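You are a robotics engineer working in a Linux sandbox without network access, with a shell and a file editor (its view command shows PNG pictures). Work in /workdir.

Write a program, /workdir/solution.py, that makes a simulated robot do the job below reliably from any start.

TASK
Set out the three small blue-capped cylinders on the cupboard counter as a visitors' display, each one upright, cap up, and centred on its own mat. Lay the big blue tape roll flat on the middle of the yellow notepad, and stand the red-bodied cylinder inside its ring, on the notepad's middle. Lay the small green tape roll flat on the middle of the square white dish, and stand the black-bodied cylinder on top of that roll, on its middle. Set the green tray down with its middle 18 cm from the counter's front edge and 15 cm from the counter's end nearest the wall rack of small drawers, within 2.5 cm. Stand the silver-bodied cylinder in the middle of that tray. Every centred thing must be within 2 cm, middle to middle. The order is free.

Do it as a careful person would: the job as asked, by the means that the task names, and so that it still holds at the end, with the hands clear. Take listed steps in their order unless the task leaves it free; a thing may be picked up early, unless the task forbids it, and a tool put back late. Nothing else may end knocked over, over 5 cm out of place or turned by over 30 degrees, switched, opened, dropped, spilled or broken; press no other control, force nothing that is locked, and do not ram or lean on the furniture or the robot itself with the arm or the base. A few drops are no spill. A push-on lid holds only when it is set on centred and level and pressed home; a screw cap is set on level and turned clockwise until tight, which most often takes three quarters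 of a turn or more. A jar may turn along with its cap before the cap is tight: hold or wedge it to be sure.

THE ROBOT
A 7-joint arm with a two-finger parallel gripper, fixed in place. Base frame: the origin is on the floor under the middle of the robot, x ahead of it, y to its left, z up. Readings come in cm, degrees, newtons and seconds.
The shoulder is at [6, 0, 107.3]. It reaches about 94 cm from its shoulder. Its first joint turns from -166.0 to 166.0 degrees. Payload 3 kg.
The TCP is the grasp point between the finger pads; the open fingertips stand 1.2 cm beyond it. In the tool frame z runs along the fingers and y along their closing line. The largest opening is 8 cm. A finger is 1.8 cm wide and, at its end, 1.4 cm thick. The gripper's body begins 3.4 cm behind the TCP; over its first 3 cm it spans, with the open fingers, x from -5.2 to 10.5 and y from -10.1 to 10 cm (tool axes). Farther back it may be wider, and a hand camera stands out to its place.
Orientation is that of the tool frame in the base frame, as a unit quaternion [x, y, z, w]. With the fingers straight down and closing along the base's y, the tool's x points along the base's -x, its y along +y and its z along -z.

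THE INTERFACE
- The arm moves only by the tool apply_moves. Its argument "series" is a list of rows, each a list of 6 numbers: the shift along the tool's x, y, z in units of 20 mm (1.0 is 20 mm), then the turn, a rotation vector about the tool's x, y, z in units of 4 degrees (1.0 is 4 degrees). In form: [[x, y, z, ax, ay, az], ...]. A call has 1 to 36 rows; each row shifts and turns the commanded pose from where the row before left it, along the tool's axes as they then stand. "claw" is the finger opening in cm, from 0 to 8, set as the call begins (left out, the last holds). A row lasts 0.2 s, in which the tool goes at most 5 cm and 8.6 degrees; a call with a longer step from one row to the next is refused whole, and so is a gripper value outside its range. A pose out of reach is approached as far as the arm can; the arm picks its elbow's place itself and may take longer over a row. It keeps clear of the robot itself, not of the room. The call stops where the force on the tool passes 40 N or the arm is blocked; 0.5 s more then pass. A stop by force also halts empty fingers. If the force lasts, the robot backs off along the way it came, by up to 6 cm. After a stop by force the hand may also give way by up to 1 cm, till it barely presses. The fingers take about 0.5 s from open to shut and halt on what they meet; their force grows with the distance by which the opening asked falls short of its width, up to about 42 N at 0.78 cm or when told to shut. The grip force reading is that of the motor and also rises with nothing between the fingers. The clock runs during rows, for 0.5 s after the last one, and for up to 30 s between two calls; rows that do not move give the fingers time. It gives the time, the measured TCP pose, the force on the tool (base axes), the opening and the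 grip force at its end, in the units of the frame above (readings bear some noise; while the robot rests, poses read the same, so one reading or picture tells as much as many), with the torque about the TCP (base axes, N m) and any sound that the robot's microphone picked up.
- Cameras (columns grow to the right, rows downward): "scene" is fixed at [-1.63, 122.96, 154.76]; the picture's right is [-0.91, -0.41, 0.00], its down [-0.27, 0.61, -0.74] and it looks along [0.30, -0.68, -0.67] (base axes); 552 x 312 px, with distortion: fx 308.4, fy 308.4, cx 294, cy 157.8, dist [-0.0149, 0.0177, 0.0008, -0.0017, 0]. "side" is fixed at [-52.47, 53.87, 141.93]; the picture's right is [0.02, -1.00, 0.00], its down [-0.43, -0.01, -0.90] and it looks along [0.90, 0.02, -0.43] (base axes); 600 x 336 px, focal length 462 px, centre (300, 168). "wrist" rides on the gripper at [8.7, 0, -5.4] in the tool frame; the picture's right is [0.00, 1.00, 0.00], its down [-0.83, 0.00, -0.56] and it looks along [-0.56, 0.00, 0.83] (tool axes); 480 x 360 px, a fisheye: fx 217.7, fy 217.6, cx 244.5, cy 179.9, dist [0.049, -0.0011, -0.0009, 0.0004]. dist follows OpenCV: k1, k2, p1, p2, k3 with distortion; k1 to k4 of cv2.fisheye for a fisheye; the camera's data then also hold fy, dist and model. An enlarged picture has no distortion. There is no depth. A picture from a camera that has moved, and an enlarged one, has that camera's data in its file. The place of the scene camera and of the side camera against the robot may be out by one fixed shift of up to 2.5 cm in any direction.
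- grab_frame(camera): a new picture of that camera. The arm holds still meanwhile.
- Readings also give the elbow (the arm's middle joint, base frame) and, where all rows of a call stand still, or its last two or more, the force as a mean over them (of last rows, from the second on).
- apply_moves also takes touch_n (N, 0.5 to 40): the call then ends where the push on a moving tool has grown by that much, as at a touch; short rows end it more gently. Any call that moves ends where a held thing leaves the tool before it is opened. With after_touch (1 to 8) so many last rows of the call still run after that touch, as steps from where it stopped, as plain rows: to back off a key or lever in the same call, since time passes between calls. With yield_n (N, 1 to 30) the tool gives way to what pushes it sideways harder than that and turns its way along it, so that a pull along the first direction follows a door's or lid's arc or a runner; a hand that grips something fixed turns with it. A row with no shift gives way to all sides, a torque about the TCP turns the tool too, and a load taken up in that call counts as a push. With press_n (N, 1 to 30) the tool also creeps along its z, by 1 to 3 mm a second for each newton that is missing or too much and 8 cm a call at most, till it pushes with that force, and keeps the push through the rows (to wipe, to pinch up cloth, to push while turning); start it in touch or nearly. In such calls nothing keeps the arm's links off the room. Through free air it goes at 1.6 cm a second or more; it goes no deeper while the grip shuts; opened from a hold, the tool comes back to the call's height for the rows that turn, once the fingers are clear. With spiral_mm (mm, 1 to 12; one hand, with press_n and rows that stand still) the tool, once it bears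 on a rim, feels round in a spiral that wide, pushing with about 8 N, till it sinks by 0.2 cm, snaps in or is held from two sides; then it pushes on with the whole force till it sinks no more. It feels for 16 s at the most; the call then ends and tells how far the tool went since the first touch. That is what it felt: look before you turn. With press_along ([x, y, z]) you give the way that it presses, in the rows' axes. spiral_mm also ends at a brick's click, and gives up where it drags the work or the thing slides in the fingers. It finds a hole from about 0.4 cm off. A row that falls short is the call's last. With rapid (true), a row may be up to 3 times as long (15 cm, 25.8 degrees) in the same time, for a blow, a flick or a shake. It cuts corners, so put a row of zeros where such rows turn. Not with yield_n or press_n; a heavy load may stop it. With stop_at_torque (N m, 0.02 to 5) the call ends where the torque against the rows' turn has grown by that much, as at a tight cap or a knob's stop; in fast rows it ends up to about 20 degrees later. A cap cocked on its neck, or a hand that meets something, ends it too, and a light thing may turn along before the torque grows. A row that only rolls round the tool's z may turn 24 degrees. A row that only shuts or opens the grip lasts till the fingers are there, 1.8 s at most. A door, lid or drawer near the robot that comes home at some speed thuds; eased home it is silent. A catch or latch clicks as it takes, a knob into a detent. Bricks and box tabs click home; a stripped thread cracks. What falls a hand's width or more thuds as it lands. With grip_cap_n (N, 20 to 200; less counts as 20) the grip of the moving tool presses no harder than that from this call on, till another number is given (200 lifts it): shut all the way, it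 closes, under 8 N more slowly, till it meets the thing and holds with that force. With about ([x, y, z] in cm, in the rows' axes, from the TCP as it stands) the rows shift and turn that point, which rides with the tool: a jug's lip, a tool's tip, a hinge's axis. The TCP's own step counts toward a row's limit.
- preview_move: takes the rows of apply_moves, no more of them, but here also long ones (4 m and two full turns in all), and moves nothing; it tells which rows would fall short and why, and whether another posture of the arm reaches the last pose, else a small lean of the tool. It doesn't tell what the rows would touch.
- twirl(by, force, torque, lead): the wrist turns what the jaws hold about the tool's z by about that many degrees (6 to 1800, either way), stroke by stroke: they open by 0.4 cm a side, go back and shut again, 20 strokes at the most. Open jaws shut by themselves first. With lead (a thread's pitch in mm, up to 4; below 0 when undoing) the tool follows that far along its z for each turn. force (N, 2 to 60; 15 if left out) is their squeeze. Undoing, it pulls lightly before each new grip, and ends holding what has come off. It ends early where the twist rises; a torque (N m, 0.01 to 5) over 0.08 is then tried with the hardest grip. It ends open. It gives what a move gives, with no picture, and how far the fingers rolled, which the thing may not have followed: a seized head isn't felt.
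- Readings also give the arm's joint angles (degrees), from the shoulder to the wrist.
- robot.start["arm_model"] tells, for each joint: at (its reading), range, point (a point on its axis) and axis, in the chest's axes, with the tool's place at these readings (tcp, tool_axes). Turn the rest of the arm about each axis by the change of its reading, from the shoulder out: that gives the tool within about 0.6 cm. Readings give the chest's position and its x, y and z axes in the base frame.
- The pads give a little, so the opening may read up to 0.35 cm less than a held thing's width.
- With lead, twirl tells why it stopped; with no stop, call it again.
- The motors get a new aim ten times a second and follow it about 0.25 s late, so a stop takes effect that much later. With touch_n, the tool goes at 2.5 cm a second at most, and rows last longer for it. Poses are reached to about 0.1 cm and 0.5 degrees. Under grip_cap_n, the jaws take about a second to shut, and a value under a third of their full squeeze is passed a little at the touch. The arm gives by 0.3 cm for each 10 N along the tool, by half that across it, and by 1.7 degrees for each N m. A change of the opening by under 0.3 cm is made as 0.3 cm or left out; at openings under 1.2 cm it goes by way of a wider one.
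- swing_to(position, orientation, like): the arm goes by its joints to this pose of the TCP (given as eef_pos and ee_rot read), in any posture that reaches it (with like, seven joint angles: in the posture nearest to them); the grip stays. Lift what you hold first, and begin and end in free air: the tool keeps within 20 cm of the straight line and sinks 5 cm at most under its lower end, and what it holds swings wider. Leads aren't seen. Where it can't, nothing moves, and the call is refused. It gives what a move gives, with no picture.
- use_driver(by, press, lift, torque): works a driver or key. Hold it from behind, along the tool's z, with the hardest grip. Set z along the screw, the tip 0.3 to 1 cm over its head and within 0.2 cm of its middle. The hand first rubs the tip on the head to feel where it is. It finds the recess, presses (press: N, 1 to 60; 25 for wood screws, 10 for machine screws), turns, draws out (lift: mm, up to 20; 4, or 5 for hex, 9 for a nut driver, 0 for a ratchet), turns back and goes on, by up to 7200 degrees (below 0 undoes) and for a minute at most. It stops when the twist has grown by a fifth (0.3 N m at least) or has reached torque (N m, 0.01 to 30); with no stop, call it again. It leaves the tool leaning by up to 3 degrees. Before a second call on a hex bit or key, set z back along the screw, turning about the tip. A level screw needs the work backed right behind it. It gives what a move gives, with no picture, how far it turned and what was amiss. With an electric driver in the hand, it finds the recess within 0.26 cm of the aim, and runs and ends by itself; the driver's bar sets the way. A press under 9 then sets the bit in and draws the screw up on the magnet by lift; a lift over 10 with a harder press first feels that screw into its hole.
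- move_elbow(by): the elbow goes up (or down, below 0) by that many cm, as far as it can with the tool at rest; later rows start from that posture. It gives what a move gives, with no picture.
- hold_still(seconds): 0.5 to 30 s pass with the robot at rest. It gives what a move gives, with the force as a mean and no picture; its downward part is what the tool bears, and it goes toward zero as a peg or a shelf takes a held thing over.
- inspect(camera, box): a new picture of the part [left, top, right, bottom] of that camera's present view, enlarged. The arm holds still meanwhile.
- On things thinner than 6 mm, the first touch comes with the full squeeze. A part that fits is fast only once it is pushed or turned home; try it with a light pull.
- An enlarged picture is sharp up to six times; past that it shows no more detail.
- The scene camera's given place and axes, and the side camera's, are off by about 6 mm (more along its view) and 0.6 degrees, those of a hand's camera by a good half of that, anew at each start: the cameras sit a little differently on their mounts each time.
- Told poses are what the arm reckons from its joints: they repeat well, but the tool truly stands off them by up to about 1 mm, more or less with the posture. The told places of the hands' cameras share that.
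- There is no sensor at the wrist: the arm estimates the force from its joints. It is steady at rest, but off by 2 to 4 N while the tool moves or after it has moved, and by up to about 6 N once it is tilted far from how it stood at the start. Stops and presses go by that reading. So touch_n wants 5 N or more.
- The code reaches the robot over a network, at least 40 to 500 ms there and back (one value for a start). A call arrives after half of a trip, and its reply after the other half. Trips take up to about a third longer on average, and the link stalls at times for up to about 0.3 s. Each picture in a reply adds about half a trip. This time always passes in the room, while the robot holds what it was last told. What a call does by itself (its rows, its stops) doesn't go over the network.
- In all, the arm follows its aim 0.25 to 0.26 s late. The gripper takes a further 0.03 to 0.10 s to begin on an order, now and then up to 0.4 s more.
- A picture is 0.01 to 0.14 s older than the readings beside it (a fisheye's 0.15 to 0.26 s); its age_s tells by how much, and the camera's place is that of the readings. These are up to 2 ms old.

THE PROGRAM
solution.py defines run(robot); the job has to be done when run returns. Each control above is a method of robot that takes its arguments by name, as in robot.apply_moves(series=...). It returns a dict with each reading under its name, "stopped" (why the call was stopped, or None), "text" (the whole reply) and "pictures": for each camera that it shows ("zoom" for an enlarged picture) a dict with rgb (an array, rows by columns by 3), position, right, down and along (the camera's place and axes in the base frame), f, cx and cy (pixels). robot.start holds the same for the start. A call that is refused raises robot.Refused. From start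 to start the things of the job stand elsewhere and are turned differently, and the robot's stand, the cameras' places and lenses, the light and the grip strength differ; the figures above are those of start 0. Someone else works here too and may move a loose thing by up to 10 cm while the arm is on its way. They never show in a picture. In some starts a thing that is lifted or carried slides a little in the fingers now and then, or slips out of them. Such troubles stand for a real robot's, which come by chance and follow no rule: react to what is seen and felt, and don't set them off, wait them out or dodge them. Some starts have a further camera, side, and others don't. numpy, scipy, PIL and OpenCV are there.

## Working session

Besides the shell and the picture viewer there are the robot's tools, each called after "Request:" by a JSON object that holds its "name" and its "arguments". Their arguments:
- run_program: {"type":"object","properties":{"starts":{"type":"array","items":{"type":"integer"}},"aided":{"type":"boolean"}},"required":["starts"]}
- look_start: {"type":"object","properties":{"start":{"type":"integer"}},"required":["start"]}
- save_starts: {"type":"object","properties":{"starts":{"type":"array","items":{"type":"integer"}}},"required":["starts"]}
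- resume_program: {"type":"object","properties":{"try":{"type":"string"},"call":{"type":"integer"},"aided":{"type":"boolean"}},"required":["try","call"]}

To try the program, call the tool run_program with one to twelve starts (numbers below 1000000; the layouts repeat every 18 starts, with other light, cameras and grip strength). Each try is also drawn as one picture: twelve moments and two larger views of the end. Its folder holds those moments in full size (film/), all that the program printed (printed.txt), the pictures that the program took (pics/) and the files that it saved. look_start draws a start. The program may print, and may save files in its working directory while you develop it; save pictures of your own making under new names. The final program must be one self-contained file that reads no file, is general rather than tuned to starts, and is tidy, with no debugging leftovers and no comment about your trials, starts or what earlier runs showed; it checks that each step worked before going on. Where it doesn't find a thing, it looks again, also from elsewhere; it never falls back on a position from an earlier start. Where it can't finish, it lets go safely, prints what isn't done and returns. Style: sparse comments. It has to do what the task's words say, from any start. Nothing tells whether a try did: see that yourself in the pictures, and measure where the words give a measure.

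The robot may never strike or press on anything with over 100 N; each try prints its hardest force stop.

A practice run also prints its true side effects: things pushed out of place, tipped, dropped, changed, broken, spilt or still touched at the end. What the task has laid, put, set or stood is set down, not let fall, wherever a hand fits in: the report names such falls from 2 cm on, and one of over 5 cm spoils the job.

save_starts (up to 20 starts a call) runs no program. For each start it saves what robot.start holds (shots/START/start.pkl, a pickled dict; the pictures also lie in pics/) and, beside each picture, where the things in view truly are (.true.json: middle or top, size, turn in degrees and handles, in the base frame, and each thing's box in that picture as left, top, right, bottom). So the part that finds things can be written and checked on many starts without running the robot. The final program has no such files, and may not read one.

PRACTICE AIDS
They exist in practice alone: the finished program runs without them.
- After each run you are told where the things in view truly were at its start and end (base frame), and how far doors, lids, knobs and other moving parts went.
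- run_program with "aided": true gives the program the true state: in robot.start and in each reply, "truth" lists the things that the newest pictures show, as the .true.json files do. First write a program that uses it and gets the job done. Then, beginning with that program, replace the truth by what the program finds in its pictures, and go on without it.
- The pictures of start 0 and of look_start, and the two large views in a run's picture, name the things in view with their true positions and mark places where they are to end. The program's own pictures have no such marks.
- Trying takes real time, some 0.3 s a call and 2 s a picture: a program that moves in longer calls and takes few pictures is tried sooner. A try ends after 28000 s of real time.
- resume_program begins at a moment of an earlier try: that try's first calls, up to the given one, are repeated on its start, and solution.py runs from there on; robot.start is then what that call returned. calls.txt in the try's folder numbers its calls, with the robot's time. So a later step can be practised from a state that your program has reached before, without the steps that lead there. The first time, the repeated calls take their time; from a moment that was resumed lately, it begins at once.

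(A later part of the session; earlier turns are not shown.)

```bash
cd /workdir && python summ.py 'runs/025*'; grep -l BUG runs/025*/log.txt
```

```text
025_start330 looks 51 t 343.8 | sw sw sw sw sw sw sw S z89.52 L91.8 D62.4 roll=0.04 tray=0.85 silver=0.23 red=0.06 ring=1.08 @44 load? black=0.20 I CPU 11.4
025_start331 looks 47 t 300.6 | sw sw sw sw sw sw sw S z89.59 L91.4 D62.4 roll=0.17 tray=0.90 silver=0.18 red=0.22 ring=1.37 black=0.13 I CPU 11.1
025_start332 looks 58 t 388.4 | sw sw sw sw sw sw sw S z89.53 L91.7 D62.4 roll=0.09 @14 LOSE tray @17<the green tray slipped out of the fingers.> tray=0.73 silver=0.18 red=0.11 @38<the blue tape roll slipped out of the fingers.> sw @41<the blue tape roll slipped out of the fingers.> ring=1.07 black=0.20 I CPU 12.2
025_start333 looks 48 t 308.5 | sw sw sw sw sw sw sw S z89.53 L91.9 D62.4 roll=0.31 tray=0.81 silver=0.11 @31 LOSE red red=inf ring=0.85 black=0.26 I CPU 10.6
025_start334 looks 46 t 301.7 | sw sw sw sw sw sw sw S z89.51 L91.9 D62.4 roll=0.15 tray=0.78 silver=0.15 red=0.05 ring=1.11 black=0.06 I CPU 10.0
025_start335 looks 46 t 335.8 | sw sw sw sw sw sw S z89.54 L91.8 D62.4 roll=0.13 tray=0.71 silver=0.09 red=0.39 ring=1.11 black=0.03 I CPU 9.6
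025_start336 looks 47 t 307.6 | sw sw sw sw sw sw sw S z89.49 L91.9 D62.4 roll=0.17 tray=0.74 silver=0.03 red=0.23 ring=1.07 black=0.10 I CPU 10.6
025_start337 looks 53 t 351.2 | sw sw sw sw sw sw sw S z89.55 L92.1 D61.6 roll=0.13 @15 LOSE tray @18<the green tray slipped out of the fingers.> tray=0.73 silver=0.17 red=0.19 ring=0.72 sw black=0.20 I CPU 11.6
025_start338 looks 47 t 324.5 | sw sw sw sw sw sw sw S z89.52 L91.8 D62.4 roll=0.31 tray=0.82 silver=0.29 red=0.11 ring=1.07 sw @40 load? black=0.42 I CPU 10.8
025_start339 looks 46 t 351.3 | sw sw sw sw sw sw sw S z89.52 L92.0 D62.4 roll=0.18 tray=0.80 silver=0.22 red=0.07 ring=1.11 black=0.15 I CPU 9.6
025_start340 looks 51 t 364.2 | sw sw sw sw sw sw sw S z89.56 L91.7 D62.4 roll=0.14 tray=0.88 silver=0.30 red=0.10 ring=1.20 sw black=0.09 I CPU 11.4
025_start341 looks 46 t 309.0 | sw sw sw sw sw sw sw S z89.55 L91.9 D62.4 roll=0.22 tray=0.79 silver=0.29 red=0.18 sw ring=1.19 black=0.29 I CPU 9.5
```

View /workdir/runs/025_start332/film.png

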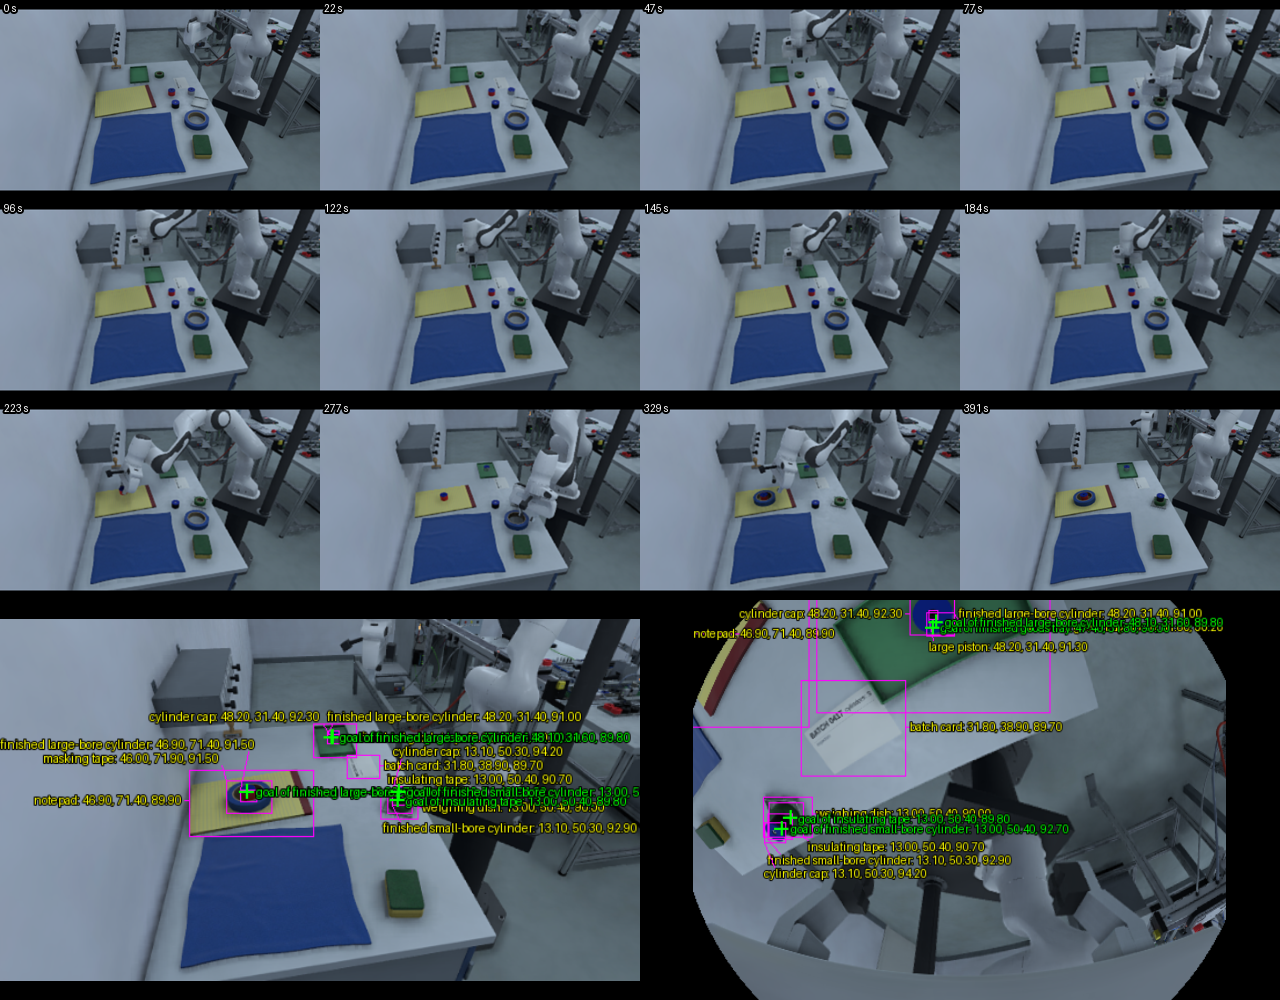

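Request:
{"name": "run_program", "arguments": {"starts": [1001,2002,3003,4004,5005,6006,7007,8008,9009,10010,11011,12012]}}

```text
start 1001: the program ran to its end; ended at 344 s after 193 calls; force stops 0; side effects: none; picture: runs/026_start1001/film.png
truly, at the start (base frame, cm): masking tape middle [11.1, 66.5, 90.7], turned -138.0 degrees; notepad middle [46.3, 66.5, 89.9], turned 138.0 degrees; finished large-bore cylinder middle [29.7, 52.3, 90.7], turned -135.0 degrees; insulating tape middle [38.9, 26.7, 90.4], turned -124.0 degrees; weighing dish top [9.1, 50.7, 89.8], turned 145.0 degrees; finished small-bore cylinder middle [21.9, 60.1, 90.7], turned -135.0 degrees; finished goods tray middle [62.3, 50.0, 90.2], turned -45.0 degrees; cupboard counter top [28.3, 56.6, 89.5], turned -135.0 degrees; finished large-bore cylinder middle [21.2, 45.3, 90.7], turned -135.0 degrees; finished goods tray top [62.3, 50.0, 89.8], turned -45.0 degrees; batch card middle [31.8, 38.9, 89.7], its own corners [[24.7, 40.7, 89.5], [33.6, 31.7, 89.5], [39.0, 37.1, 89.5], [30.0, 46.1, 89.5]], 100% lying open; cylinder cap middle [21.2, 45.3, 92.0], turned -135.0 degrees; large piston middle [21.2, 45.3, 91.0], turned 165.0 degrees; cylinder cap middle [29.7, 52.3, 92.0], turned -135.0 degrees; large piston middle [29.7, 52.3, 91.0], turned -135.0 degrees
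truly, at the end (base frame, cm): masking tape middle [47.3, 66.0, 91.5], turned -165.0 degrees; notepad middle [46.3, 66.5, 89.9], turned 138.0 degrees; finished large-bore cylinder middle [46.5, 66.6, 91.5], turned -142.0 degrees; insulating tape middle [9.0, 50.8, 90.7], turned -122.0 degrees; weighing dish top [9.1, 50.8, 89.8], turned 145.0 degrees; finished small-bore cylinder middle [9.0, 50.8, 92.9], turned -138.0 degrees; finished goods tray middle [48.1, 31.7, 90.2], turned -45.0 degrees; cupboard counter top [28.3, 56.6, 89.5], turned -135.0 degrees; finished large-bore cylinder middle [48.1, 31.6, 91.0], turned -139.0 degrees; finished goods tray top [48.1, 31.7, 89.8], turned -45.0 degrees; cylinder cap middle [48.1, 31.6, 92.3], turned -139.0 degrees; large piston middle [48.1, 31.6, 91.3], turned 161.0 degrees; batch card middle [31.8, 38.9, 89.7], its own corners [[24.7, 40.7, 89.5], [33.6, 31.7, 89.5], [39.0, 37.1, 89.5], [30.0, 46.1, 89.5]], 100% lying open; cylinder cap middle [9.0, 50.8, 94.2], turned -138.0 degrees
truly, parts that move: bolts drawer slides from 0 (shut) to 105 (open) mm: 0 at the start, 0 to 0 on the way, 0 at the end; rework drawer slides from 0 (shut) to 105 (open) mm: 0 at the start, 0 to 0 on the way, 0 at the end; pistons drawer slides from 0 (shut) to 105 (open) mm: 0 at the start, 0 to 0 on the way, 0 at the end; springs drawer slides from 0 (shut) to 105 (open) mm: 0 at the start, 0 to 0 on the way, 0 at the end
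The display is set out.

start 2002: the program ran to its end; ended at 337 s after 199 calls; force stops 0; side effects: none; picture: runs/026_start2002/film.png
truly, at the start (base frame, cm): masking tape middle [45.4, 41.1, 90.7], turned -10.0 degrees; notepad middle [78.6, 16.1, 89.9], turned -84.0 degrees; finished large-bore cylinder middle [53.0, 16.0, 90.7], turned 180.0 degrees; insulating tape middle [37.1, 4.1, 90.4], turned 5.0 degrees; weighing dish top [36.9, 25.4, 89.8], turned 100.0 degrees; finished small-bore cylinder middle [53.0, 27.0, 90.7], turned 180.0 degrees; finished goods tray middle [72.2, -9.8, 90.2], turned -90.0 degrees; cupboard counter top [55.0, 20.0, 89.5], turned 180.0 degrees; finished large-bore cylinder middle [42.0, 17.0, 90.7], turned 180.0 degrees; finished goods tray top [72.2, -9.8, 89.8], turned -90.0 degrees; cylinder cap middle [42.0, 17.0, 92.0], turned 180.0 degrees; weighing dish middle [36.9, 25.4, 90.0], turned 100.0 degrees; cylinder cap middle [53.0, 27.0, 92.0], turned 180.0 degrees; cylinder cap middle [53.0, 16.0, 92.0], turned 180.0 degrees; batch card middle [45.0, 5.0, 89.7], its own corners [[41.2, 11.3, 89.5], [41.2, -1.4, 89.5], [48.8, -1.4, 89.5], [48.8, 11.3, 89.5]], 100% lying open; sponge middle [48.0, 55.0, 91.1]
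truly, at the end (base frame, cm): masking tape middle [78.6, 17.2, 91.5], turned -36.0 degrees; notepad middle [78.6, 16.1, 89.9], turned -84.0 degrees; finished large-bore cylinder middle [78.7, 16.1, 91.5], turned -6.0 degrees; insulating tape middle [37.1, 25.6, 90.7], turned 6.0 degrees; weighing dish top [37.0, 25.4, 89.8], turned 100.0 degrees; finished small-bore cylinder middle [36.9, 25.5, 92.9], turned 175.0 degrees; finished goods tray middle [51.4, -11.7, 90.2], turned -90.0 degrees; cupboard counter top [55.0, 20.0, 89.5], turned 180.0 degrees; finished large-bore cylinder middle [51.4, -11.8, 91.0], turned -175.0 degrees; finished goods tray top [51.4, -11.7, 89.8], turned -90.0 degrees; cylinder cap middle [51.4, -11.8, 92.3], turned -175.0 degrees; large piston middle [51.4, -11.8, 91.3], turned 125.0 degrees; batch card middle [45.0, 5.0, 89.7], its own corners [[41.2, 11.3, 89.5], [41.2, -1.4, 89.5], [48.8, -1.4, 89.5], [48.8, 11.3, 89.5]], 100% lying open; cylinder cap middle [36.9, 25.5, 94.2], turned 175.0 degrees; weighing dish middle [37.0, 25.4, 90.0], turned 100.0 degrees; bolts drawer middle [87.2, -5.7, 114.1], slid to 0.0 (shut 0.0, open 10.5)
truly, parts that move: bolts drawer slides from 0 (shut) to 105 (open) mm: 0 at the start, 0 to 0 on the way, 0 at the end; rework drawer slides from 0 (shut) to 105 (open) mm: 0 at the start, 0 to 0 on the way, 0 at the end; pistons drawer slides from 0 (shut) to 105 (open) mm: 0 at the start, 0 to 0 on the way, 0 at the end; springs drawer slides from 0 (shut) to 105 (open) mm: 0 at the start, 0 to 0 on the way, 0 at the end
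The display is set out.

start 3003: the program ran to its end; ended at 608 s after 482 calls; force stops 0; side effects: none; picture: runs/026_start3003/film.png
truly, at the start (base frame, cm): masking tape middle [0.7, 65.8, 90.7], turned -135.0 degrees; notepad middle [42.4, 70.7, 89.9], turned -45.0 degrees; finished large-bore cylinder middle [22.6, 52.3, 90.7], turned -135.0 degrees; insulating tape middle [40.9, 32.0, 90.4], turned 102.0 degrees; weighing dish top [8.9, 54.0, 89.8], turned 150.0 degrees; finished small-bore cylinder middle [14.8, 60.1, 90.7], turned -135.0 degrees; finished goods tray middle [54.9, 49.9, 90.2], turned -45.0 degrees; cupboard counter top [21.2, 56.6, 89.5], turned -135.0 degrees; finished large-bore cylinder middle [14.1, 45.3, 90.7], turned -135.0 degrees; finished goods tray top [54.9, 49.9, 89.8], turned -45.0 degrees; cylinder cap middle [14.1, 45.3, 92.0], turned -135.0 degrees; weighing dish middle [8.9, 54.0, 90.0], turned 150.0 degrees
truly, at the end (base frame, cm): masking tape middle [0.7, 65.8, 90.7], turned -135.0 degrees; notepad middle [42.4, 70.7, 89.9], turned -45.0 degrees; finished large-bore cylinder middle [22.6, 52.3, 90.7], turned -135.0 degrees; insulating tape middle [40.9, 32.0, 90.4], turned 102.0 degrees; weighing dish top [8.9, 54.0, 89.8], turned 150.0 degrees; finished small-bore cylinder middle [14.8, 60.1, 90.7], turned -135.0 degrees; finished goods tray middle [54.9, 49.9, 90.2], turned -45.0 degrees; cupboard counter top [21.2, 56.6, 89.5], turned -135.0 degrees; finished large-bore cylinder middle [14.1, 45.3, 90.7], turned -135.0 degrees; finished goods tray top [54.9, 49.9, 89.8], turned -45.0 degrees; cylinder cap middle [14.1, 45.3, 92.0], turned -135.0 degrees; weighing dish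 middle [8.9, 54.0, 90.0], turned 150.0 degrees; batch card middle [24.7, 38.9, 89.7], its own corners [[17.6, 40.7, 89.5], [26.5, 31.7, 89.5], [31.9, 37.1, 89.5], [22.9, 46.1, 89.5]], 100% lying open
.
Trying again: the arm stopped: it fell short.
Trying again: the arm stopped: it fell short.
Trying again: the arm stopped: it fell short.
Trying again: the arm stopped: it fell short.
Trying again: the arm stopped: it fell short.
Trying again: the arm stopped: it fell short.
Trying again: the arm stopped: it fell short.
Trying again: the arm stopped: it fell short.
Trying again: the arm stopped: it fell short.
Trying again: the arm stopped: it fell short.
Trying again: the arm stopped: it fell short.
Trying again: the arm stopped: it fell short.
Trying again: the arm stopped: it fell short.
Trying again: the arm stopped: it fell short.
Trying again: the arm stopped: it fell short.
Trying again: the arm stopped: it fell short.
Trying again: the arm stopped: it fell short.
Trying again: the arm stopped: it fell short.
Trying again: the arm stopped: it fell short.
Trying again: the arm stopped: it fell short.
Trying again: the arm stopped: it fell short.
Trying again: the arm stopped: it fell short.
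Trying again: the arm stopped: it fell short.
Trying again: the arm stopped: it fell short.
Trying again: the arm stopped: it fell short.
Trying again: the arm stopped: it fell short.
Trying again: the arm stopped: it fell short.
Trying again: the arm stopped: it fell short.
Trying again: the arm stopped: it fell short.
Trying again: the arm stopped: it fell short.
Trying again: the arm stopped: it fell short.
Trying again: the arm stopped: it fell short.
Trying again: the arm stopped: it fell short.
Trying again: the arm stopped: it fell short.
Trying again: the arm stopped: it fell short.
Trying again: the arm stopped: it fell short.
Trying again: the arm stopped: it fell short.
Trying again: the arm stopped: it fell short.
Trying again: the arm stopped: it fell short.
Trying again: the arm stopped: it fell short.
Trying again: the arm stopped: it fell short.
Trying again: the arm stopped: it fell short.
Trying again: the arm stopped: it fell short.
Trying again: the arm stopped: it fell short.
Trying again: the arm stopped: it fell short.
Trying again: the arm stopped: it fell short.
Trying again: the arm stopped: it fell short.
Trying again: the arm stopped: it fell short.
Trying again: the arm stopped: it fell short.
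Trying again: the arm stopped: it fell short.
Trying again: the arm stopped: it fell short.
Trying again: the arm stopped: it fell short.
Not in place: green tape roll, green tray, silver cylinder, red cylinder, blue tape roll, black cylinder.

start 4004: the program ran to its end; ended at 315 s after 196 calls; force stops 0; side effects: none; picture: runs/026_start4004/film.png
truly, at the start (base frame, cm): masking tape middle [7.8, 63.8, 90.7], turned -42.0 degrees; notepad middle [46.9, 71.3, 89.9], turned 141.0 degrees; finished large-bore cylinder middle [29.7, 52.3, 90.7], turned -135.0 degrees; insulating tape middle [47.8, 40.0, 90.4], turned 153.0 degrees; weighing dish top [13.0, 50.3, 89.8], turned 16.0 degrees; finished small-bore cylinder middle [21.9, 60.1, 90.7], turned -135.0 degrees; finished goods tray middle [59.2, 46.9, 90.2], turned -45.0 degrees; cupboard counter top [28.3, 56.6, 89.5], turned -135.0 degrees; finished large-bore cylinder middle [21.2, 45.3, 90.7], turned -135.0 degrees; finished goods tray top [59.2, 46.9, 89.8], turned -45.0 degrees; batch card middle [31.8, 38.9, 89.7], its own corners [[24.7, 40.7, 89.5], [33.6, 31.7, 89.5], [39.0, 37.1, 89.5], [30.0, 46.1, 89.5]], 100% lying open
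truly, at the end (base frame, cm): masking tape middle [46.1, 71.9, 91.5], turned -70.0 degrees; notepad middle [46.9, 71.3, 89.9], turned 141.0 degrees; finished large-bore cylinder middle [47.0, 71.4, 91.5], turned 40.0 degrees; insulating tape middle [12.9, 50.4, 90.7], turned 153.0 degrees; weighing dish top [13.0, 50.4, 89.8], turned 16.0 degrees; finished small-bore cylinder middle [12.9, 50.6, 92.9], turned -142.0 degrees; finished goods tray middle [48.1, 31.5, 90.2], turned -45.0 degrees; cupboard counter top [28.3, 56.6, 89.5], turned -135.0 degrees; finished large-bore cylinder middle [48.3, 31.4, 91.0], turned -140.0 degrees; finished goods tray top [48.1, 31.5, 89.8], turned -45.0 degrees; cylinder cap middle [48.3, 31.4, 92.3], turned -140.0 degrees; large piston middle [48.3, 31.4, 91.3], turned 160.0 degrees; batch card middle [31.8, 38.9, 89.7], its own corners [[24.7, 40.7, 89.5], [33.6, 31.7, 89.5], [39.0, 37.1, 89.5], [30.0, 46.1, 89.5]], 100% lying open; cylinder cap middle [12.9, 50.6, 94.2], turned -142.0 degrees; weighing dish middle [13.0, 50.4, 90.0], turned 16.0 degrees
truly, parts that move: bolts drawer slides from 0 (shut) to 105 (open) mm: 0 at the start, 0 to 0 on the way, 0 at the end; rework drawer slides from 0 (shut) to 105 (open) mm: 0 at the start, 0 to 0 on the way, 0 at the end; pistons drawer slides from 0 (shut) to 105 (open) mm: 0 at the start, 0 to 0 on the way, 0 at the end; springs drawer slides from 0 (shut) to 105 (open) mm: 0 at the start, 0 to 0 on the way, 0 at the end
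The display is set out.

start 5005: the program ran to its end; ended at 347 s after 199 calls; force stops 0; side effects: none; picture: runs/026_start5005/film.png
truly, at the start (base frame, cm): masking tape middle [-0.1, 57.9, 90.7], turned -57.0 degrees; notepad middle [45.9, 67.2, 89.9], turned -45.0 degrees; finished large-bore cylinder middle [26.2, 48.8, 90.7], turned -135.0 degrees; insulating tape middle [41.3, 26.0, 90.4], turned -117.0 degrees; weighing dish top [9.9, 49.5, 89.8], turned -135.0 degrees; finished small-bore cylinder middle [18.4, 56.6, 90.7], turned -135.0 degrees; finished goods tray middle [57.3, 44.6, 90.2], turned -45.0 degrees; cupboard counter top [24.7, 53.0, 89.5], turned -135.0 degrees; finished large-bore cylinder middle [17.7, 41.7, 90.7], turned -135.0 degrees; finished goods tray top [57.3, 44.6, 89.8], turned -45.0 degrees; cylinder cap middle [26.2, 48.8, 92.0], turned -135.0 degrees; cylinder cap middle [18.4, 56.6, 92.0], turned -135.0 degrees; cylinder cap middle [17.7, 41.7, 92.0], turned -135.0 degrees; weighing dish middle [9.9, 49.5, 90.0], turned -135.0 degrees; batch card middle [28.3, 35.4, 89.7], its own corners [[21.1, 37.2, 89.5], [30.1, 28.2, 89.5], [35.4, 33.6, 89.5], [26.5, 42.5, 89.5]], 100% lying open; springs drawer middle [52.4, 70.9, 114.1], slid to 0.0 (shut 0.0, open 10.5)
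truly, at the end (base frame, cm): masking tape middle [45.0, 67.7, 91.5], turned 86.0 degrees; notepad middle [45.9, 67.2, 89.9], turned -45.0 degrees; finished large-bore cylinder middle [46.0, 67.1, 91.5], turned 37.0 degrees; insulating tape middle [9.9, 49.6, 90.7], turned -128.0 degrees; weighing dish top [9.9, 49.6, 89.8], turned -135.0 degrees; finished small-bore cylinder middle [10.0, 49.6, 92.9], turned -142.0 degrees; finished goods tray middle [44.6, 28.3, 90.2], turned -44.0 degrees; cupboard counter top [24.7, 53.0, 89.5], turned -135.0 degrees; finished large-bore cylinder middle [44.7, 28.2, 91.0], turned -128.0 degrees; finished goods tray top [44.6, 28.3, 89.8], turned -44.0 degrees; cylinder cap middle [44.7, 28.2, 92.3], turned -128.0 degrees; large piston middle [44.7, 28.2, 91.3], turned 172.0 degrees; batch card middle [28.3, 35.4, 89.7], its own corners [[21.1, 37.2, 89.5], [30.1, 28.2, 89.5], [35.4, 33.6, 89.5], [26.5, 42.5, 89.5]], 100% lying open; cylinder cap middle [10.0, 49.6, 94.2], turned -142.0 degrees; weighing dish middle [9.9, 49.6, 90.0], turned -135.0 degrees; bolts drawer middle [65.6, 57.6, 114.1], slid to 0.0 (shut 0.0, open 10.5)
truly, parts that move: springs drawer slides from 0 (shut) to 105 (open) mm: 0 at the start, 0 to 0 on the way, 0 at the end; rework drawer slides from 0 (shut) to 105 (open) mm: 0 at the start, 0 to 0 on the way, 0 at the end; bolts drawer slides from 0 (shut) to 105 (open) mm: 0 at the start, 0 to 0 on the way, 0 at the end; pistons drawer slides from 0 (shut) to 105 (open) mm: 0 at the start, 0 to 0 on the way, 0 at the end
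The display is set out.

start 6006: the program ran to its end; ended at 326 s after 199 calls; force stops 0; side effects: none; picture: runs/026_start6006/film.png
truly, at the start (base frame, cm): masking tape middle [4.2, 55.2, 90.7], turned -135.0 degrees; notepad middle [42.3, 58.9, 89.9], turned 128.0 degrees; finished large-bore cylinder middle [26.2, 41.7, 90.7], turned -135.0 degrees; insulating tape middle [37.6, 17.8, 90.4], turned -73.0 degrees; weighing dish top [6.3, 40.8, 89.8], turned -145.0 degrees; finished small-bore cylinder middle [18.4, 49.5, 90.7], turned -135.0 degrees; finished goods tray middle [58.8, 39.4, 90.2], turned -45.0 degrees; cupboard counter top [24.7, 46.0, 89.5], turned -135.0 degrees; finished large-bore cylinder middle [17.7, 34.7, 90.7], turned -135.0 degrees; finished goods tray top [58.8, 39.4, 89.8], turned -45.0 degrees; cylinder cap middle [26.2, 41.7, 92.0], turned -135.0 degrees; cylinder cap middle [18.4, 49.5, 92.0], turned -135.0 degrees; cylinder cap middle [17.7, 34.7, 92.0], turned -135.0 degrees; large piston middle [17.7, 34.7, 91.0], turned 165.0 degrees; batch card middle [28.3, 28.3, 89.7], its own corners [[21.1, 30.1, 89.5], [30.1, 21.1, 89.5], [35.5, 26.5, 89.5], [26.5, 35.5, 89.5]], 100% lying open; weighing dish middle [6.3, 40.8, 90.0], turned -145.0 degrees
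truly, at the end (base frame, cm): masking tape middle [41.8, 59.7, 91.5], turned -157.0 degrees; notepad middle [42.3, 58.9, 89.9], turned 128.0 degrees; finished large-bore cylinder middle [42.5, 59.0, 91.5], turned 24.0 degrees; insulating tape middle [6.3, 40.9, 90.7], turned -73.0 degrees; weighing dish top [6.3, 40.9, 89.8], turned -145.0 degrees; finished small-bore cylinder middle [6.3, 40.8, 92.9], turned -136.0 degrees; finished goods tray middle [44.6, 21.1, 90.2], turned -45.0 degrees; cupboard counter top [24.7, 46.0, 89.5], turned -135.0 degrees; finished large-bore cylinder middle [44.6, 21.0, 91.0], turned -133.0 degrees; finished goods tray top [44.6, 21.1, 89.8], turned -45.0 degrees; cylinder cap middle [44.6, 21.0, 92.3], turned -133.0 degrees; large piston middle [44.6, 21.0, 91.3], turned 167.0 degrees; batch card middle [28.3, 28.3, 89.7], its own corners [[21.1, 30.1, 89.5], [30.1, 21.1, 89.5], [35.5, 26.5, 89.5], [26.5, 35.5, 89.5]], 100% lying open; bolts drawer middle [65.6, 50.5, 114.1], slid to 0.0 (shut 0.0, open 10.5); rework drawer middle [72.3, 43.9, 114.1], slid to 0.0 (shut 0.0, open 10.5); pistons drawer middle [59.0, 57.2, 114.1], slid to 0.0 (shut 0.0, open 10.5)
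truly, parts that move: bolts drawer slides from 0 (shut) to 105 (open) mm: 0 at the start, 0 to 0 on the way, 0 at the end; rework drawer slides from 0 (shut) to 105 (open) mm: 0 at the start, 0 to 0 on the way, 0 at the end; pistons drawer slides from 0 (shut) to 105 (open) mm: 0 at the start, 0 to 0 on the way, 0 at the end; springs drawer slides from 0 (shut) to 105 (open) mm: 0 at the start, 0 to 0 on the way, 0 at the end
The display is set out.

start 7007: the program ran to its end; ended at 418 s after 242 calls; force stops 0; side effects: none; picture: runs/026_start7007/film.png
truly, at the start (base frame, cm): masking tape middle [7.8, 65.8, 90.7], turned -135.0 degrees; notepad middle [49.5, 70.7, 89.9], turned -45.0 degrees; finished large-bore cylinder middle [29.7, 52.3, 90.7], turned -135.0 degrees; insulating tape middle [52.7, 33.9, 90.4], turned -7.0 degrees; weighing dish top [15.3, 53.8, 89.8], turned -178.0 degrees; finished small-bore cylinder middle [21.9, 60.1, 90.7], turned -135.0 degrees; finished goods tray middle [60.8, 48.1, 90.2], turned -45.0 degrees; cupboard counter top [28.3, 56.6, 89.5], turned -135.0 degrees; finished large-bore cylinder middle [21.2, 45.3, 90.7], turned -135.0 degrees; finished goods tray top [60.8, 48.1, 89.8], turned -45.0 degrees; batch card middle [31.8, 38.9, 89.7], its own corners [[24.7, 40.7, 89.5], [33.6, 31.7, 89.5], [39.0, 37.1, 89.5], [30.0, 46.1, 89.5]], 100% lying open; cylinder cap middle [21.2, 45.3, 92.0], turned -135.0 degrees; cylinder cap middle [29.7, 52.3, 92.0], turned -135.0 degrees; rework drawer middle [75.8, 54.5, 114.1], slid to 0.0 (shut 0.0, open 10.5); large piston middle [29.7, 52.3, 91.0], turned -135.0 degrees
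truly, at the end (base frame, cm): masking tape middle [48.8, 71.3, 91.5], turned -164.0 degrees; notepad middle [49.5, 70.7, 89.9], turned -45.0 degrees; finished large-bore cylinder middle [49.5, 70.8, 91.5], turned 23.0 degrees; insulating tape middle [15.3, 53.9, 90.7], turned -30.0 degrees; weighing dish top [15.4, 53.9, 89.8], turned -178.0 degrees; finished small-bore cylinder middle [15.4, 53.8, 92.9], turned -160.0 degrees; finished goods tray middle [48.0, 31.6, 90.2], turned -45.0 degrees; cupboard counter top [28.3, 56.6, 89.5], turned -135.0 degrees; finished large-bore cylinder middle [48.1, 31.4, 91.0], turned -139.0 degrees; finished goods tray top [48.0, 31.6, 89.8], turned -45.0 degrees; cylinder cap middle [48.1, 31.4, 92.3], turned -139.0 degrees; large piston middle [48.2, 31.4, 91.3], turned 161.0 degrees; batch card middle [31.8, 38.9, 89.7], its own corners [[24.7, 40.7, 89.5], [33.6, 31.7, 89.5], [39.0, 37.1, 89.5], [30.0, 46.1, 89.5]], 100% lying open; cylinder cap middle [15.4, 53.8, 94.2], turned -160.0 degrees; weighing dish middle [15.4, 53.9, 90.0], turned -178.0 degrees
truly, parts that move: rework drawer slides from 0 (shut) to 105 (open) mm: 0 at the start, 0 to 0 on the way, 0 at the end; bolts drawer slides from 0 (shut) to 105 (open) mm: 0 at the start, 0 to 0 on the way, 0 at the end; pistons drawer slides from 0 (shut) to 105 (open) mm: 0 at the start, 0 to 0 on the way, 0 at the end; springs drawer slides from 0 (shut) to 105 (open) mm: 0 at the start, 0 to 0 on the way, 0 at the end
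Trying again: the green tape roll slipped out of the fingers.
Trying again: the green tape roll slipped out of the fingers.
Trying again: the green tray slipped out of the fingers.
The display is set out.

start 8008: the program ran to its end; ended at 326 s after 198 calls; force stops 0; side effects: none; picture: runs/026_start8008/film.png
truly, at the start (base frame, cm): masking tape middle [33.4, 44.1, 90.7], turned 176.0 degrees; notepad middle [75.0, 20.0, 89.9], turned -90.0 degrees; finished large-bore cylinder middle [48.0, 21.0, 90.7], turned 180.0 degrees; insulating tape middle [39.5, -6.1, 90.4], turned 63.0 degrees; weighing dish top [34.7, 31.4, 89.8], turned -34.0 degrees; finished small-bore cylinder middle [48.0, 32.0, 90.7], turned -180.0 degrees; finished goods tray middle [68.2, -2.6, 90.2], turned -90.0 degrees; cupboard counter top [50.0, 25.0, 89.5], turned -180.0 degrees; finished large-bore cylinder middle [37.0, 22.0, 90.7], turned -180.0 degrees; finished goods tray top [68.2, -2.6, 89.8], turned -90.0 degrees; batch card middle [40.0, 10.0, 89.7], its own corners [[36.2, 16.3, 89.5], [36.2, 3.7, 89.5], [43.8, 3.7, 89.5], [43.8, 16.3, 89.5]], 100% lying open; rework drawer middle [82.2, -10.1, 114.1], slid to 0.0 (shut 0.0, open 10.5); bolts drawer middle [82.2, -0.7, 114.1], slid to 0.0 (shut 0.0, open 10.5); rubber stamp middle [80.0, -16.0, 93.3], turned -180.0 degrees
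truly, at the end (base frame, cm): masking tape middle [74.7, 21.1, 91.5], turned -45.0 degrees; notepad middle [75.0, 20.0, 89.9], turned -90.0 degrees; finished large-bore cylinder middle [75.0, 20.0, 91.5], turned -25.0 degrees; insulating tape middle [34.7, 31.4, 90.7], turned 61.0 degrees; weighing dish top [34.7, 31.4, 89.8], turned -34.0 degrees; finished small-bore cylinder middle [34.7, 31.5, 92.9], turned 175.0 degrees; finished goods tray middle [46.6, -6.6, 90.2], turned -90.0 degrees; cupboard counter top [50.0, 25.0, 89.5], turned -180.0 degrees; finished large-bore cylinder middle [46.6, -6.9, 91.0], turned -180.0 degrees; finished goods tray top [46.6, -6.6, 89.8], turned -90.0 degrees; cylinder cap middle [46.6, -6.9, 92.3], turned -180.0 degrees; batch card middle [40.0, 10.0, 89.7], its own corners [[36.2, 16.3, 89.5], [36.2, 3.7, 89.5], [43.8, 3.7, 89.5], [43.8, 16.3, 89.5]], 100% lying open; bolts drawer middle [82.2, -0.7, 114.1], slid to 0.0 (shut 0.0, open 10.5); rework drawer middle [82.2, -10.1, 114.1], slid to 0.0 (shut 0.0, open 10.5); pistons drawer middle [82.2, 8.7, 114.1], slid to 0.0 (shut 0.0, open 10.5); cylinder cap middle [34.7, 31.5, 94.2], turned 175.0 degrees
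truly, parts that move: rework drawer slides from 0 (shut) to 105 (open) mm: 0 at the start, 0 to 0 on the way, 0 at the end; bolts drawer slides from 0 (shut) to 105 (open) mm: 0 at the start, 0 to 0 on the way, 0 at the end; pistons drawer slides from 0 (shut) to 105 (open) mm: 0 at the start, 0 to 0 on the way, 0 at the end; springs drawer slides from 0 (shut) to 105 (open) mm: 0 at the start, 0 to 0 on the way, 0 at the end
The display is set out.

start 9009: the program ran to its end; ended at 421 s after 268 calls; force stops 0; side effects: none; picture: runs/026_start9009/film.png
truly, at the start (base frame, cm): masking tape middle [36.6, 39.1, 90.7], turned 78.0 degrees; notepad middle [66.7, 15.2, 89.9], turned -88.0 degrees; finished large-bore cylinder middle [48.0, 16.0, 90.7], turned 180.0 degrees; insulating tape middle [52.1, -16.0, 90.4], turned 121.0 degrees; weighing dish top [32.6, 26.1, 89.8], turned -73.0 degrees; finished small-bore cylinder middle [48.0, 27.0, 90.7], turned 180.0 degrees; finished goods tray middle [68.6, -10.2, 90.2], turned -90.0 degrees; cupboard counter top [50.0, 20.0, 89.5], turned 180.0 degrees; finished large-bore cylinder middle [37.0, 17.0, 90.7], turned 180.0 degrees; finished goods tray top [68.6, -10.2, 89.8], turned -90.0 degrees; cylinder cap middle [48.0, 16.0, 92.0], turned 180.0 degrees; batch card middle [40.0, 5.0, 89.7], its own corners [[36.2, 11.3, 89.5], [36.2, -1.4, 89.5], [43.8, -1.4, 89.5], [43.8, 11.3, 89.5]], 100% lying open; pistons drawer middle [82.2, 3.7, 114.1], slid to 0.0 (shut 0.0, open 10.5); cylinder cap middle [37.0, 17.0, 92.0], turned 180.0 degrees; springs drawer middle [82.2, 13.1, 114.1], slid to 0.0 (shut 0.0, open 10.5); large piston middle [37.0, 17.0, 91.0], turned 120.0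 degrees
truly, at the end (base frame, cm): masking tape middle [66.4, 14.6, 91.5], turned 109.0 degrees; notepad middle [66.7, 15.2, 89.9], turned -88.0 degrees; finished large-bore cylinder middle [66.9, 15.3, 91.5], turned 158.0 degrees; insulating tape middle [32.7, 26.2, 90.7], turned 125.0 degrees; weighing dish top [32.7, 26.2, 89.8], turned -73.0 degrees; finished small-bore cylinder middle [32.5, 26.0, 92.9], turned 176.0 degrees; finished goods tray middle [46.5, -11.6, 90.2], turned -90.0 degrees; cupboard counter top [50.0, 20.0, 89.5], turned 180.0 degrees; finished large-bore cylinder middle [46.5, -11.7, 91.0], turned -180.0 degrees; finished goods tray top [46.5, -11.6, 89.8], turned -90.0 degrees; cylinder cap middle [32.5, 26.0, 94.2], turned 176.0 degrees; small piston middle [32.5, 26.0, 93.2], turned 146.0 degrees; weighing dish middle [32.7, 26.2, 90.0], turned -73.0 degrees; batch card middle [40.0, 5.0, 89.7], its own corners [[36.2, 11.3, 89.5], [36.2, -1.4, 89.5], [43.8, -1.4, 89.5], [43.8, 11.3, 89.5]], 100% lying open; cylinder cap middle [66.9, 15.3, 92.8], turned 158.0 degrees; sponge middle [43.0, 55.0, 91.1]
truly, parts that move: pistons drawer slides from 0 (shut) to 105 (open) mm: 0 at the start, 0 to 0 on the way, 0 at the end; springs drawer slides from 0 (shut) to 105 (open) mm: 0 at the start, 0 to 0 on the way, 0 at the end; bolts drawer slides from 0 (shut) to 105 (open) mm: 0 at the start, 0 to 0 on the way, 0 at the end; rework drawer slides from 0 (shut) to 105 (open) mm: 0 at the start, 0 to 0 on the way, 0 at the end
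Trying again: the red cylinder is no longer where it was.
The display is set out.

start 10010: the program ran to its end; ended at 435 s after 250 calls; force stops 0; side effects: none; picture: runs/026_start10010/film.png
truly, at the start (base frame, cm): masking tape middle [0.7, 58.7, 90.7], turned -135.0 degrees; notepad middle [39.2, 64.0, 89.9], turned -40.0 degrees; finished large-bore cylinder middle [22.6, 45.3, 90.7], turned -135.0 degrees; insulating tape middle [32.4, 39.9, 90.4], turned -132.0 degrees; weighing dish top [3.4, 43.7, 89.8], turned 126.0 degrees; finished small-bore cylinder middle [14.8, 53.0, 90.7], turned -135.0 degrees; finished goods tray middle [53.6, 43.1, 90.2], turned -45.0 degrees; cupboard counter top [21.2, 49.5, 89.5], turned -135.0 degrees; finished large-bore cylinder middle [14.1, 38.2, 90.7], turned -135.0 degrees; finished goods tray top [53.6, 43.1, 89.8], turned -45.0 degrees; cylinder cap middle [22.6, 45.3, 92.0], turned -135.0 degrees; large piston middle [22.6, 45.3, 91.0], turned -135.0 degrees; cylinder cap middle [14.8, 53.0, 92.0], turned -135.0 degrees; small piston middle [14.8, 53.0, 91.0], turned -165.0 degrees; cylinder cap middle [14.1, 38.2, 92.0], turned -135.0 degrees; springs drawer middle [48.8, 67.4, 114.1], slid to 0.0 (shut 0.0, open 10.5)
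truly, at the end (base frame, cm): masking tape middle [38.4, 64.6, 91.5], turned -152.0 degrees; notepad middle [39.2, 64.0, 89.9], turned -40.0 degrees; finished large-bore cylinder middle [39.3, 64.1, 91.5], turned 38.0 degrees; insulating tape middle [3.2, 43.5, 90.7], turned -123.0 degrees; weighing dish top [3.1, 43.5, 89.8], turned 129.0 degrees; finished small-bore cylinder middle [3.2, 43.5, 92.9], turned -128.0 degrees; finished goods tray middle [41.2, 24.7, 90.2], turned -45.0 degrees; cupboard counter top [21.2, 49.5, 89.5], turned -135.0 degrees; finished large-bore cylinder middle [41.5, 24.5, 91.0], turned -133.0 degrees; finished goods tray top [41.2, 24.7, 89.8], turned -45.0 degrees; cylinder cap middle [41.5, 24.5, 92.3], turned -133.0 degrees; large piston middle [41.5, 24.5, 91.3], turned 167.0 degrees; batch card middle [24.7, 31.8, 89.7], its own corners [[17.6, 33.6, 89.5], [26.5, 24.6, 89.5], [31.9, 30.0, 89.5], [22.9, 39.0, 89.5]], 100% lying open; bolts drawer middle [62.1, 54.1, 114.1], slid to 0.0 (shut 0.0, open 10.5); rework drawer middle [68.8, 47.4, 114.1], slid to 0.0 (shut 0.0, open 10.5); pistons drawer middle [55.5, 60.7, 114.1], slid to 0.0 (shut 0.0, open 10.5)
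truly, parts that move: springs drawer slides from 0 (shut) to 105 (open) mm: 0 at the start, 0 to 0 on the way, 0 at the end; bolts drawer slides from 0 (shut) to 105 (open) mm: 0 at the start, 0 to 0 on the way, 0 at the end; rework drawer slides from 0 (shut) to 105 (open) mm: 0 at the start, 0 to 0 on the way, 0 at the end; pistons drawer slides from 0 (shut) to 105 (open) mm: 0 at the start, 0 to 0 on the way, 0 at the end
Trying again: the green tray slipped out of the fingers.
Trying again: the black cylinder slipped out of the fingers.
The display is set out.

start 11011: the program ran to its end; ended at 333 s after 198 calls; force stops 0; side effects: none; picture: runs/026_start11011/film.png
truly, at the start (base frame, cm): masking tape middle [5.7, 55.8, 90.7], turned -155.0 degrees; notepad middle [49.5, 63.6, 89.9], turned -45.0 degrees; finished large-bore cylinder middle [29.7, 45.3, 90.7], turned -135.0 degrees; insulating tape middle [38.7, 40.6, 90.4], turned 39.0 degrees; weighing dish top [16.5, 44.3, 89.8], turned 51.0 degrees; finished small-bore cylinder middle [21.9, 53.0, 90.7], turned -135.0 degrees; finished goods tray middle [62.4, 40.0, 90.2], turned -45.0 degrees; cupboard counter top [28.3, 49.5, 89.5], turned -135.0 degrees; finished large-bore cylinder middle [21.2, 38.2, 90.7], turned -135.0 degrees; finished goods tray top [62.4, 40.0, 89.8], turned -45.0 degrees; cylinder cap middle [21.9, 53.0, 92.0], turned -135.0 degrees; cylinder cap middle [29.7, 45.3, 92.0], turned -135.0 degrees; cylinder cap middle [21.2, 38.2, 92.0], turned -135.0 degrees; weighing dish middle [16.5, 44.3, 90.0], turned 51.0 degrees; batch card middle [31.8, 31.8, 89.7], its own corners [[24.6, 33.6, 89.5], [33.6, 24.7, 89.5], [39.0, 30.0, 89.5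], [30.0, 39.0, 89.5]], 100% lying open; springs drawer middle [55.9, 67.4, 114.1], slid to 0.0 (shut 0.0, open 10.5)
truly, at the end (base frame, cm): masking tape middle [48.6, 64.2, 91.5], turned -10.0 degrees; notepad middle [49.5, 63.6, 89.9], turned -45.0 degrees; finished large-bore cylinder middle [49.5, 63.6, 91.5], turned 38.0 degrees; insulating tape middle [16.5, 44.3, 90.7], turned 35.0 degrees; weighing dish top [16.5, 44.3, 89.8], turned 51.0 degrees; finished small-bore cylinder middle [16.6, 44.3, 92.9], turned -131.0 degrees; finished goods tray middle [48.3, 24.8, 90.2], turned -45.0 degrees; cupboard counter top [28.3, 49.5, 89.5], turned -135.0 degrees; finished large-bore cylinder middle [48.4, 24.5, 91.0], turned -128.0 degrees; finished goods tray top [48.3, 24.8, 89.8], turned -45.0 degrees; cylinder cap middle [48.4, 24.5, 92.3], turned -128.0 degrees; large piston middle [48.4, 24.5, 91.3], turned 172.0 degrees; batch card middle [31.8, 31.8, 89.7], its own corners [[24.6, 33.6, 89.5], [33.6, 24.7, 89.5], [39.0, 30.0, 89.5], [30.0, 39.0, 89.5]], 100% lying open; cylinder cap middle [16.6, 44.3, 94.2], turned -131.0 degrees; weighing dish middle [16.5, 44.3, 90.0], turned 51.0 degrees; bolts drawer middle [69.2, 54.1, 114.1], slid to 0.0 (shut 0.0, open 10.5)
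truly, parts that move: springs drawer slides from 0 (shut) to 105 (open) mm: 0 at the start, 0 to 0 on the way, 0 at the end; bolts drawer slides from 0 (shut) to 105 (open) mm: 0 at the start, 0 to 0 on the way, 0 at the end; pistons drawer slides from 0 (shut) to 105 (open) mm: 0 at the start, 0 to 0 on the way, 0 at the end; rework drawer slides from 0 (shut) to 105 (open) mm: 0 at the start, 0 to 0 on the way, 0 at the end
The display is set out.

start 12012: the program ran to its end; ended at 328 s after 209 calls; force stops 0; side effects: none; picture: runs/026_start12012/film.png
truly, at the start (base frame, cm): masking tape middle [40.4, 46.7, 90.7], turned 175.0 degrees; notepad middle [75.0, 20.0, 89.9], turned -90.0 degrees; finished large-bore cylinder middle [48.0, 21.0, 90.7], turned 180.0 degrees; insulating tape middle [39.9, -6.5, 90.4], turned -74.0 degrees; weighing dish top [33.8, 33.7, 89.8], turned 96.0 degrees; finished small-bore cylinder middle [48.0, 32.0, 90.7], turned -180.0 degrees; finished goods tray middle [65.1, -2.8, 90.2], turned -90.0 degrees; cupboard counter top [50.0, 25.0, 89.5], turned -180.0 degrees; finished large-bore cylinder middle [37.0, 22.0, 90.7], turned -180.0 degrees; finished goods tray top [65.1, -2.8, 89.8], turned -90.0 degrees; rework drawer middle [82.2, -10.1, 114.1], slid to 0.0 (shut 0.0, open 10.5); bolts drawer middle [82.2, -0.7, 114.1], slid to 0.0 (shut 0.0, open 10.5); batch card middle [40.0, 10.0, 89.7], its own corners [[36.2, 16.3, 89.5], [36.2, 3.7, 89.5], [43.8, 3.7, 89.5], [43.8, 16.3, 89.5]], 100% lying open; rubber stamp middle [80.0, -16.0, 93.3], turned -180.0 degrees; pistons drawer middle [82.2, 8.7, 114.1], slid to 0.0 (shut 0.0, open 10.5); cylinder cap middle [48.0, 21.0, 92.0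], turned 180.0 degrees
truly, at the end (base frame, cm): masking tape middle [75.0, 21.2, 91.5], turned 139.0 degrees; notepad middle [75.0, 20.0, 89.9], turned -90.0 degrees; finished large-bore cylinder middle [75.2, 20.1, 91.5], turned -23.0 degrees; insulating tape middle [33.9, 33.8, 90.7], turned -84.0 degrees; weighing dish top [33.8, 33.7, 89.8], turned 96.0 degrees; finished small-bore cylinder middle [33.9, 33.6, 92.9], turned 178.0 degrees; finished goods tray middle [46.6, -6.7, 90.2], turned -90.0 degrees; cupboard counter top [50.0, 25.0, 89.5], turned -180.0 degrees; finished large-bore cylinder middle [46.7, -7.0, 91.0], turned -180.0 degrees; finished goods tray top [46.6, -6.7, 89.8], turned -90.0 degrees; cylinder cap middle [46.7, -7.0, 92.3], turned -180.0 degrees; large piston middle [46.7, -7.0, 91.3], turned 120.0 degrees; batch card middle [40.0, 10.0, 89.7], its own corners [[36.2, 16.3, 89.5], [36.2, 3.7, 89.5], [43.8, 3.7, 89.5], [43.8, 16.3, 89.5]], 100% lying open; bolts drawer middle [82.2, -0.7, 114.1], slid to 0.0 (shut 0.0, open 10.5); rework drawer middle [82.2, -10.1, 114.1], slid to 0.0 (shut 0.0, open 10.5); pistons drawer middle [82.2, 8.7, 114.1], slid to 0.0 (shut 0.0, open 10.5)
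truly, parts that move: rework drawer slides from 0 (shut) to 105 (open) mm: 0 at the start, 0 to 0 on the way, 0 at the end; bolts drawer slides from 0 (shut) to 105 (open) mm: 0 at the start, 0 to 0 on the way, 0 at the end; pistons drawer slides from 0 (shut) to 105 (open) mm: 0 at the start, 0 to 0 on the way, 0 at the end; springs drawer slides from 0 (shut) to 105 (open) mm: 0 at the start, 0 to 0 on the way, 0 at the end
Trying again: the green tape roll slipped out of the fingers.
The display is set out.
```

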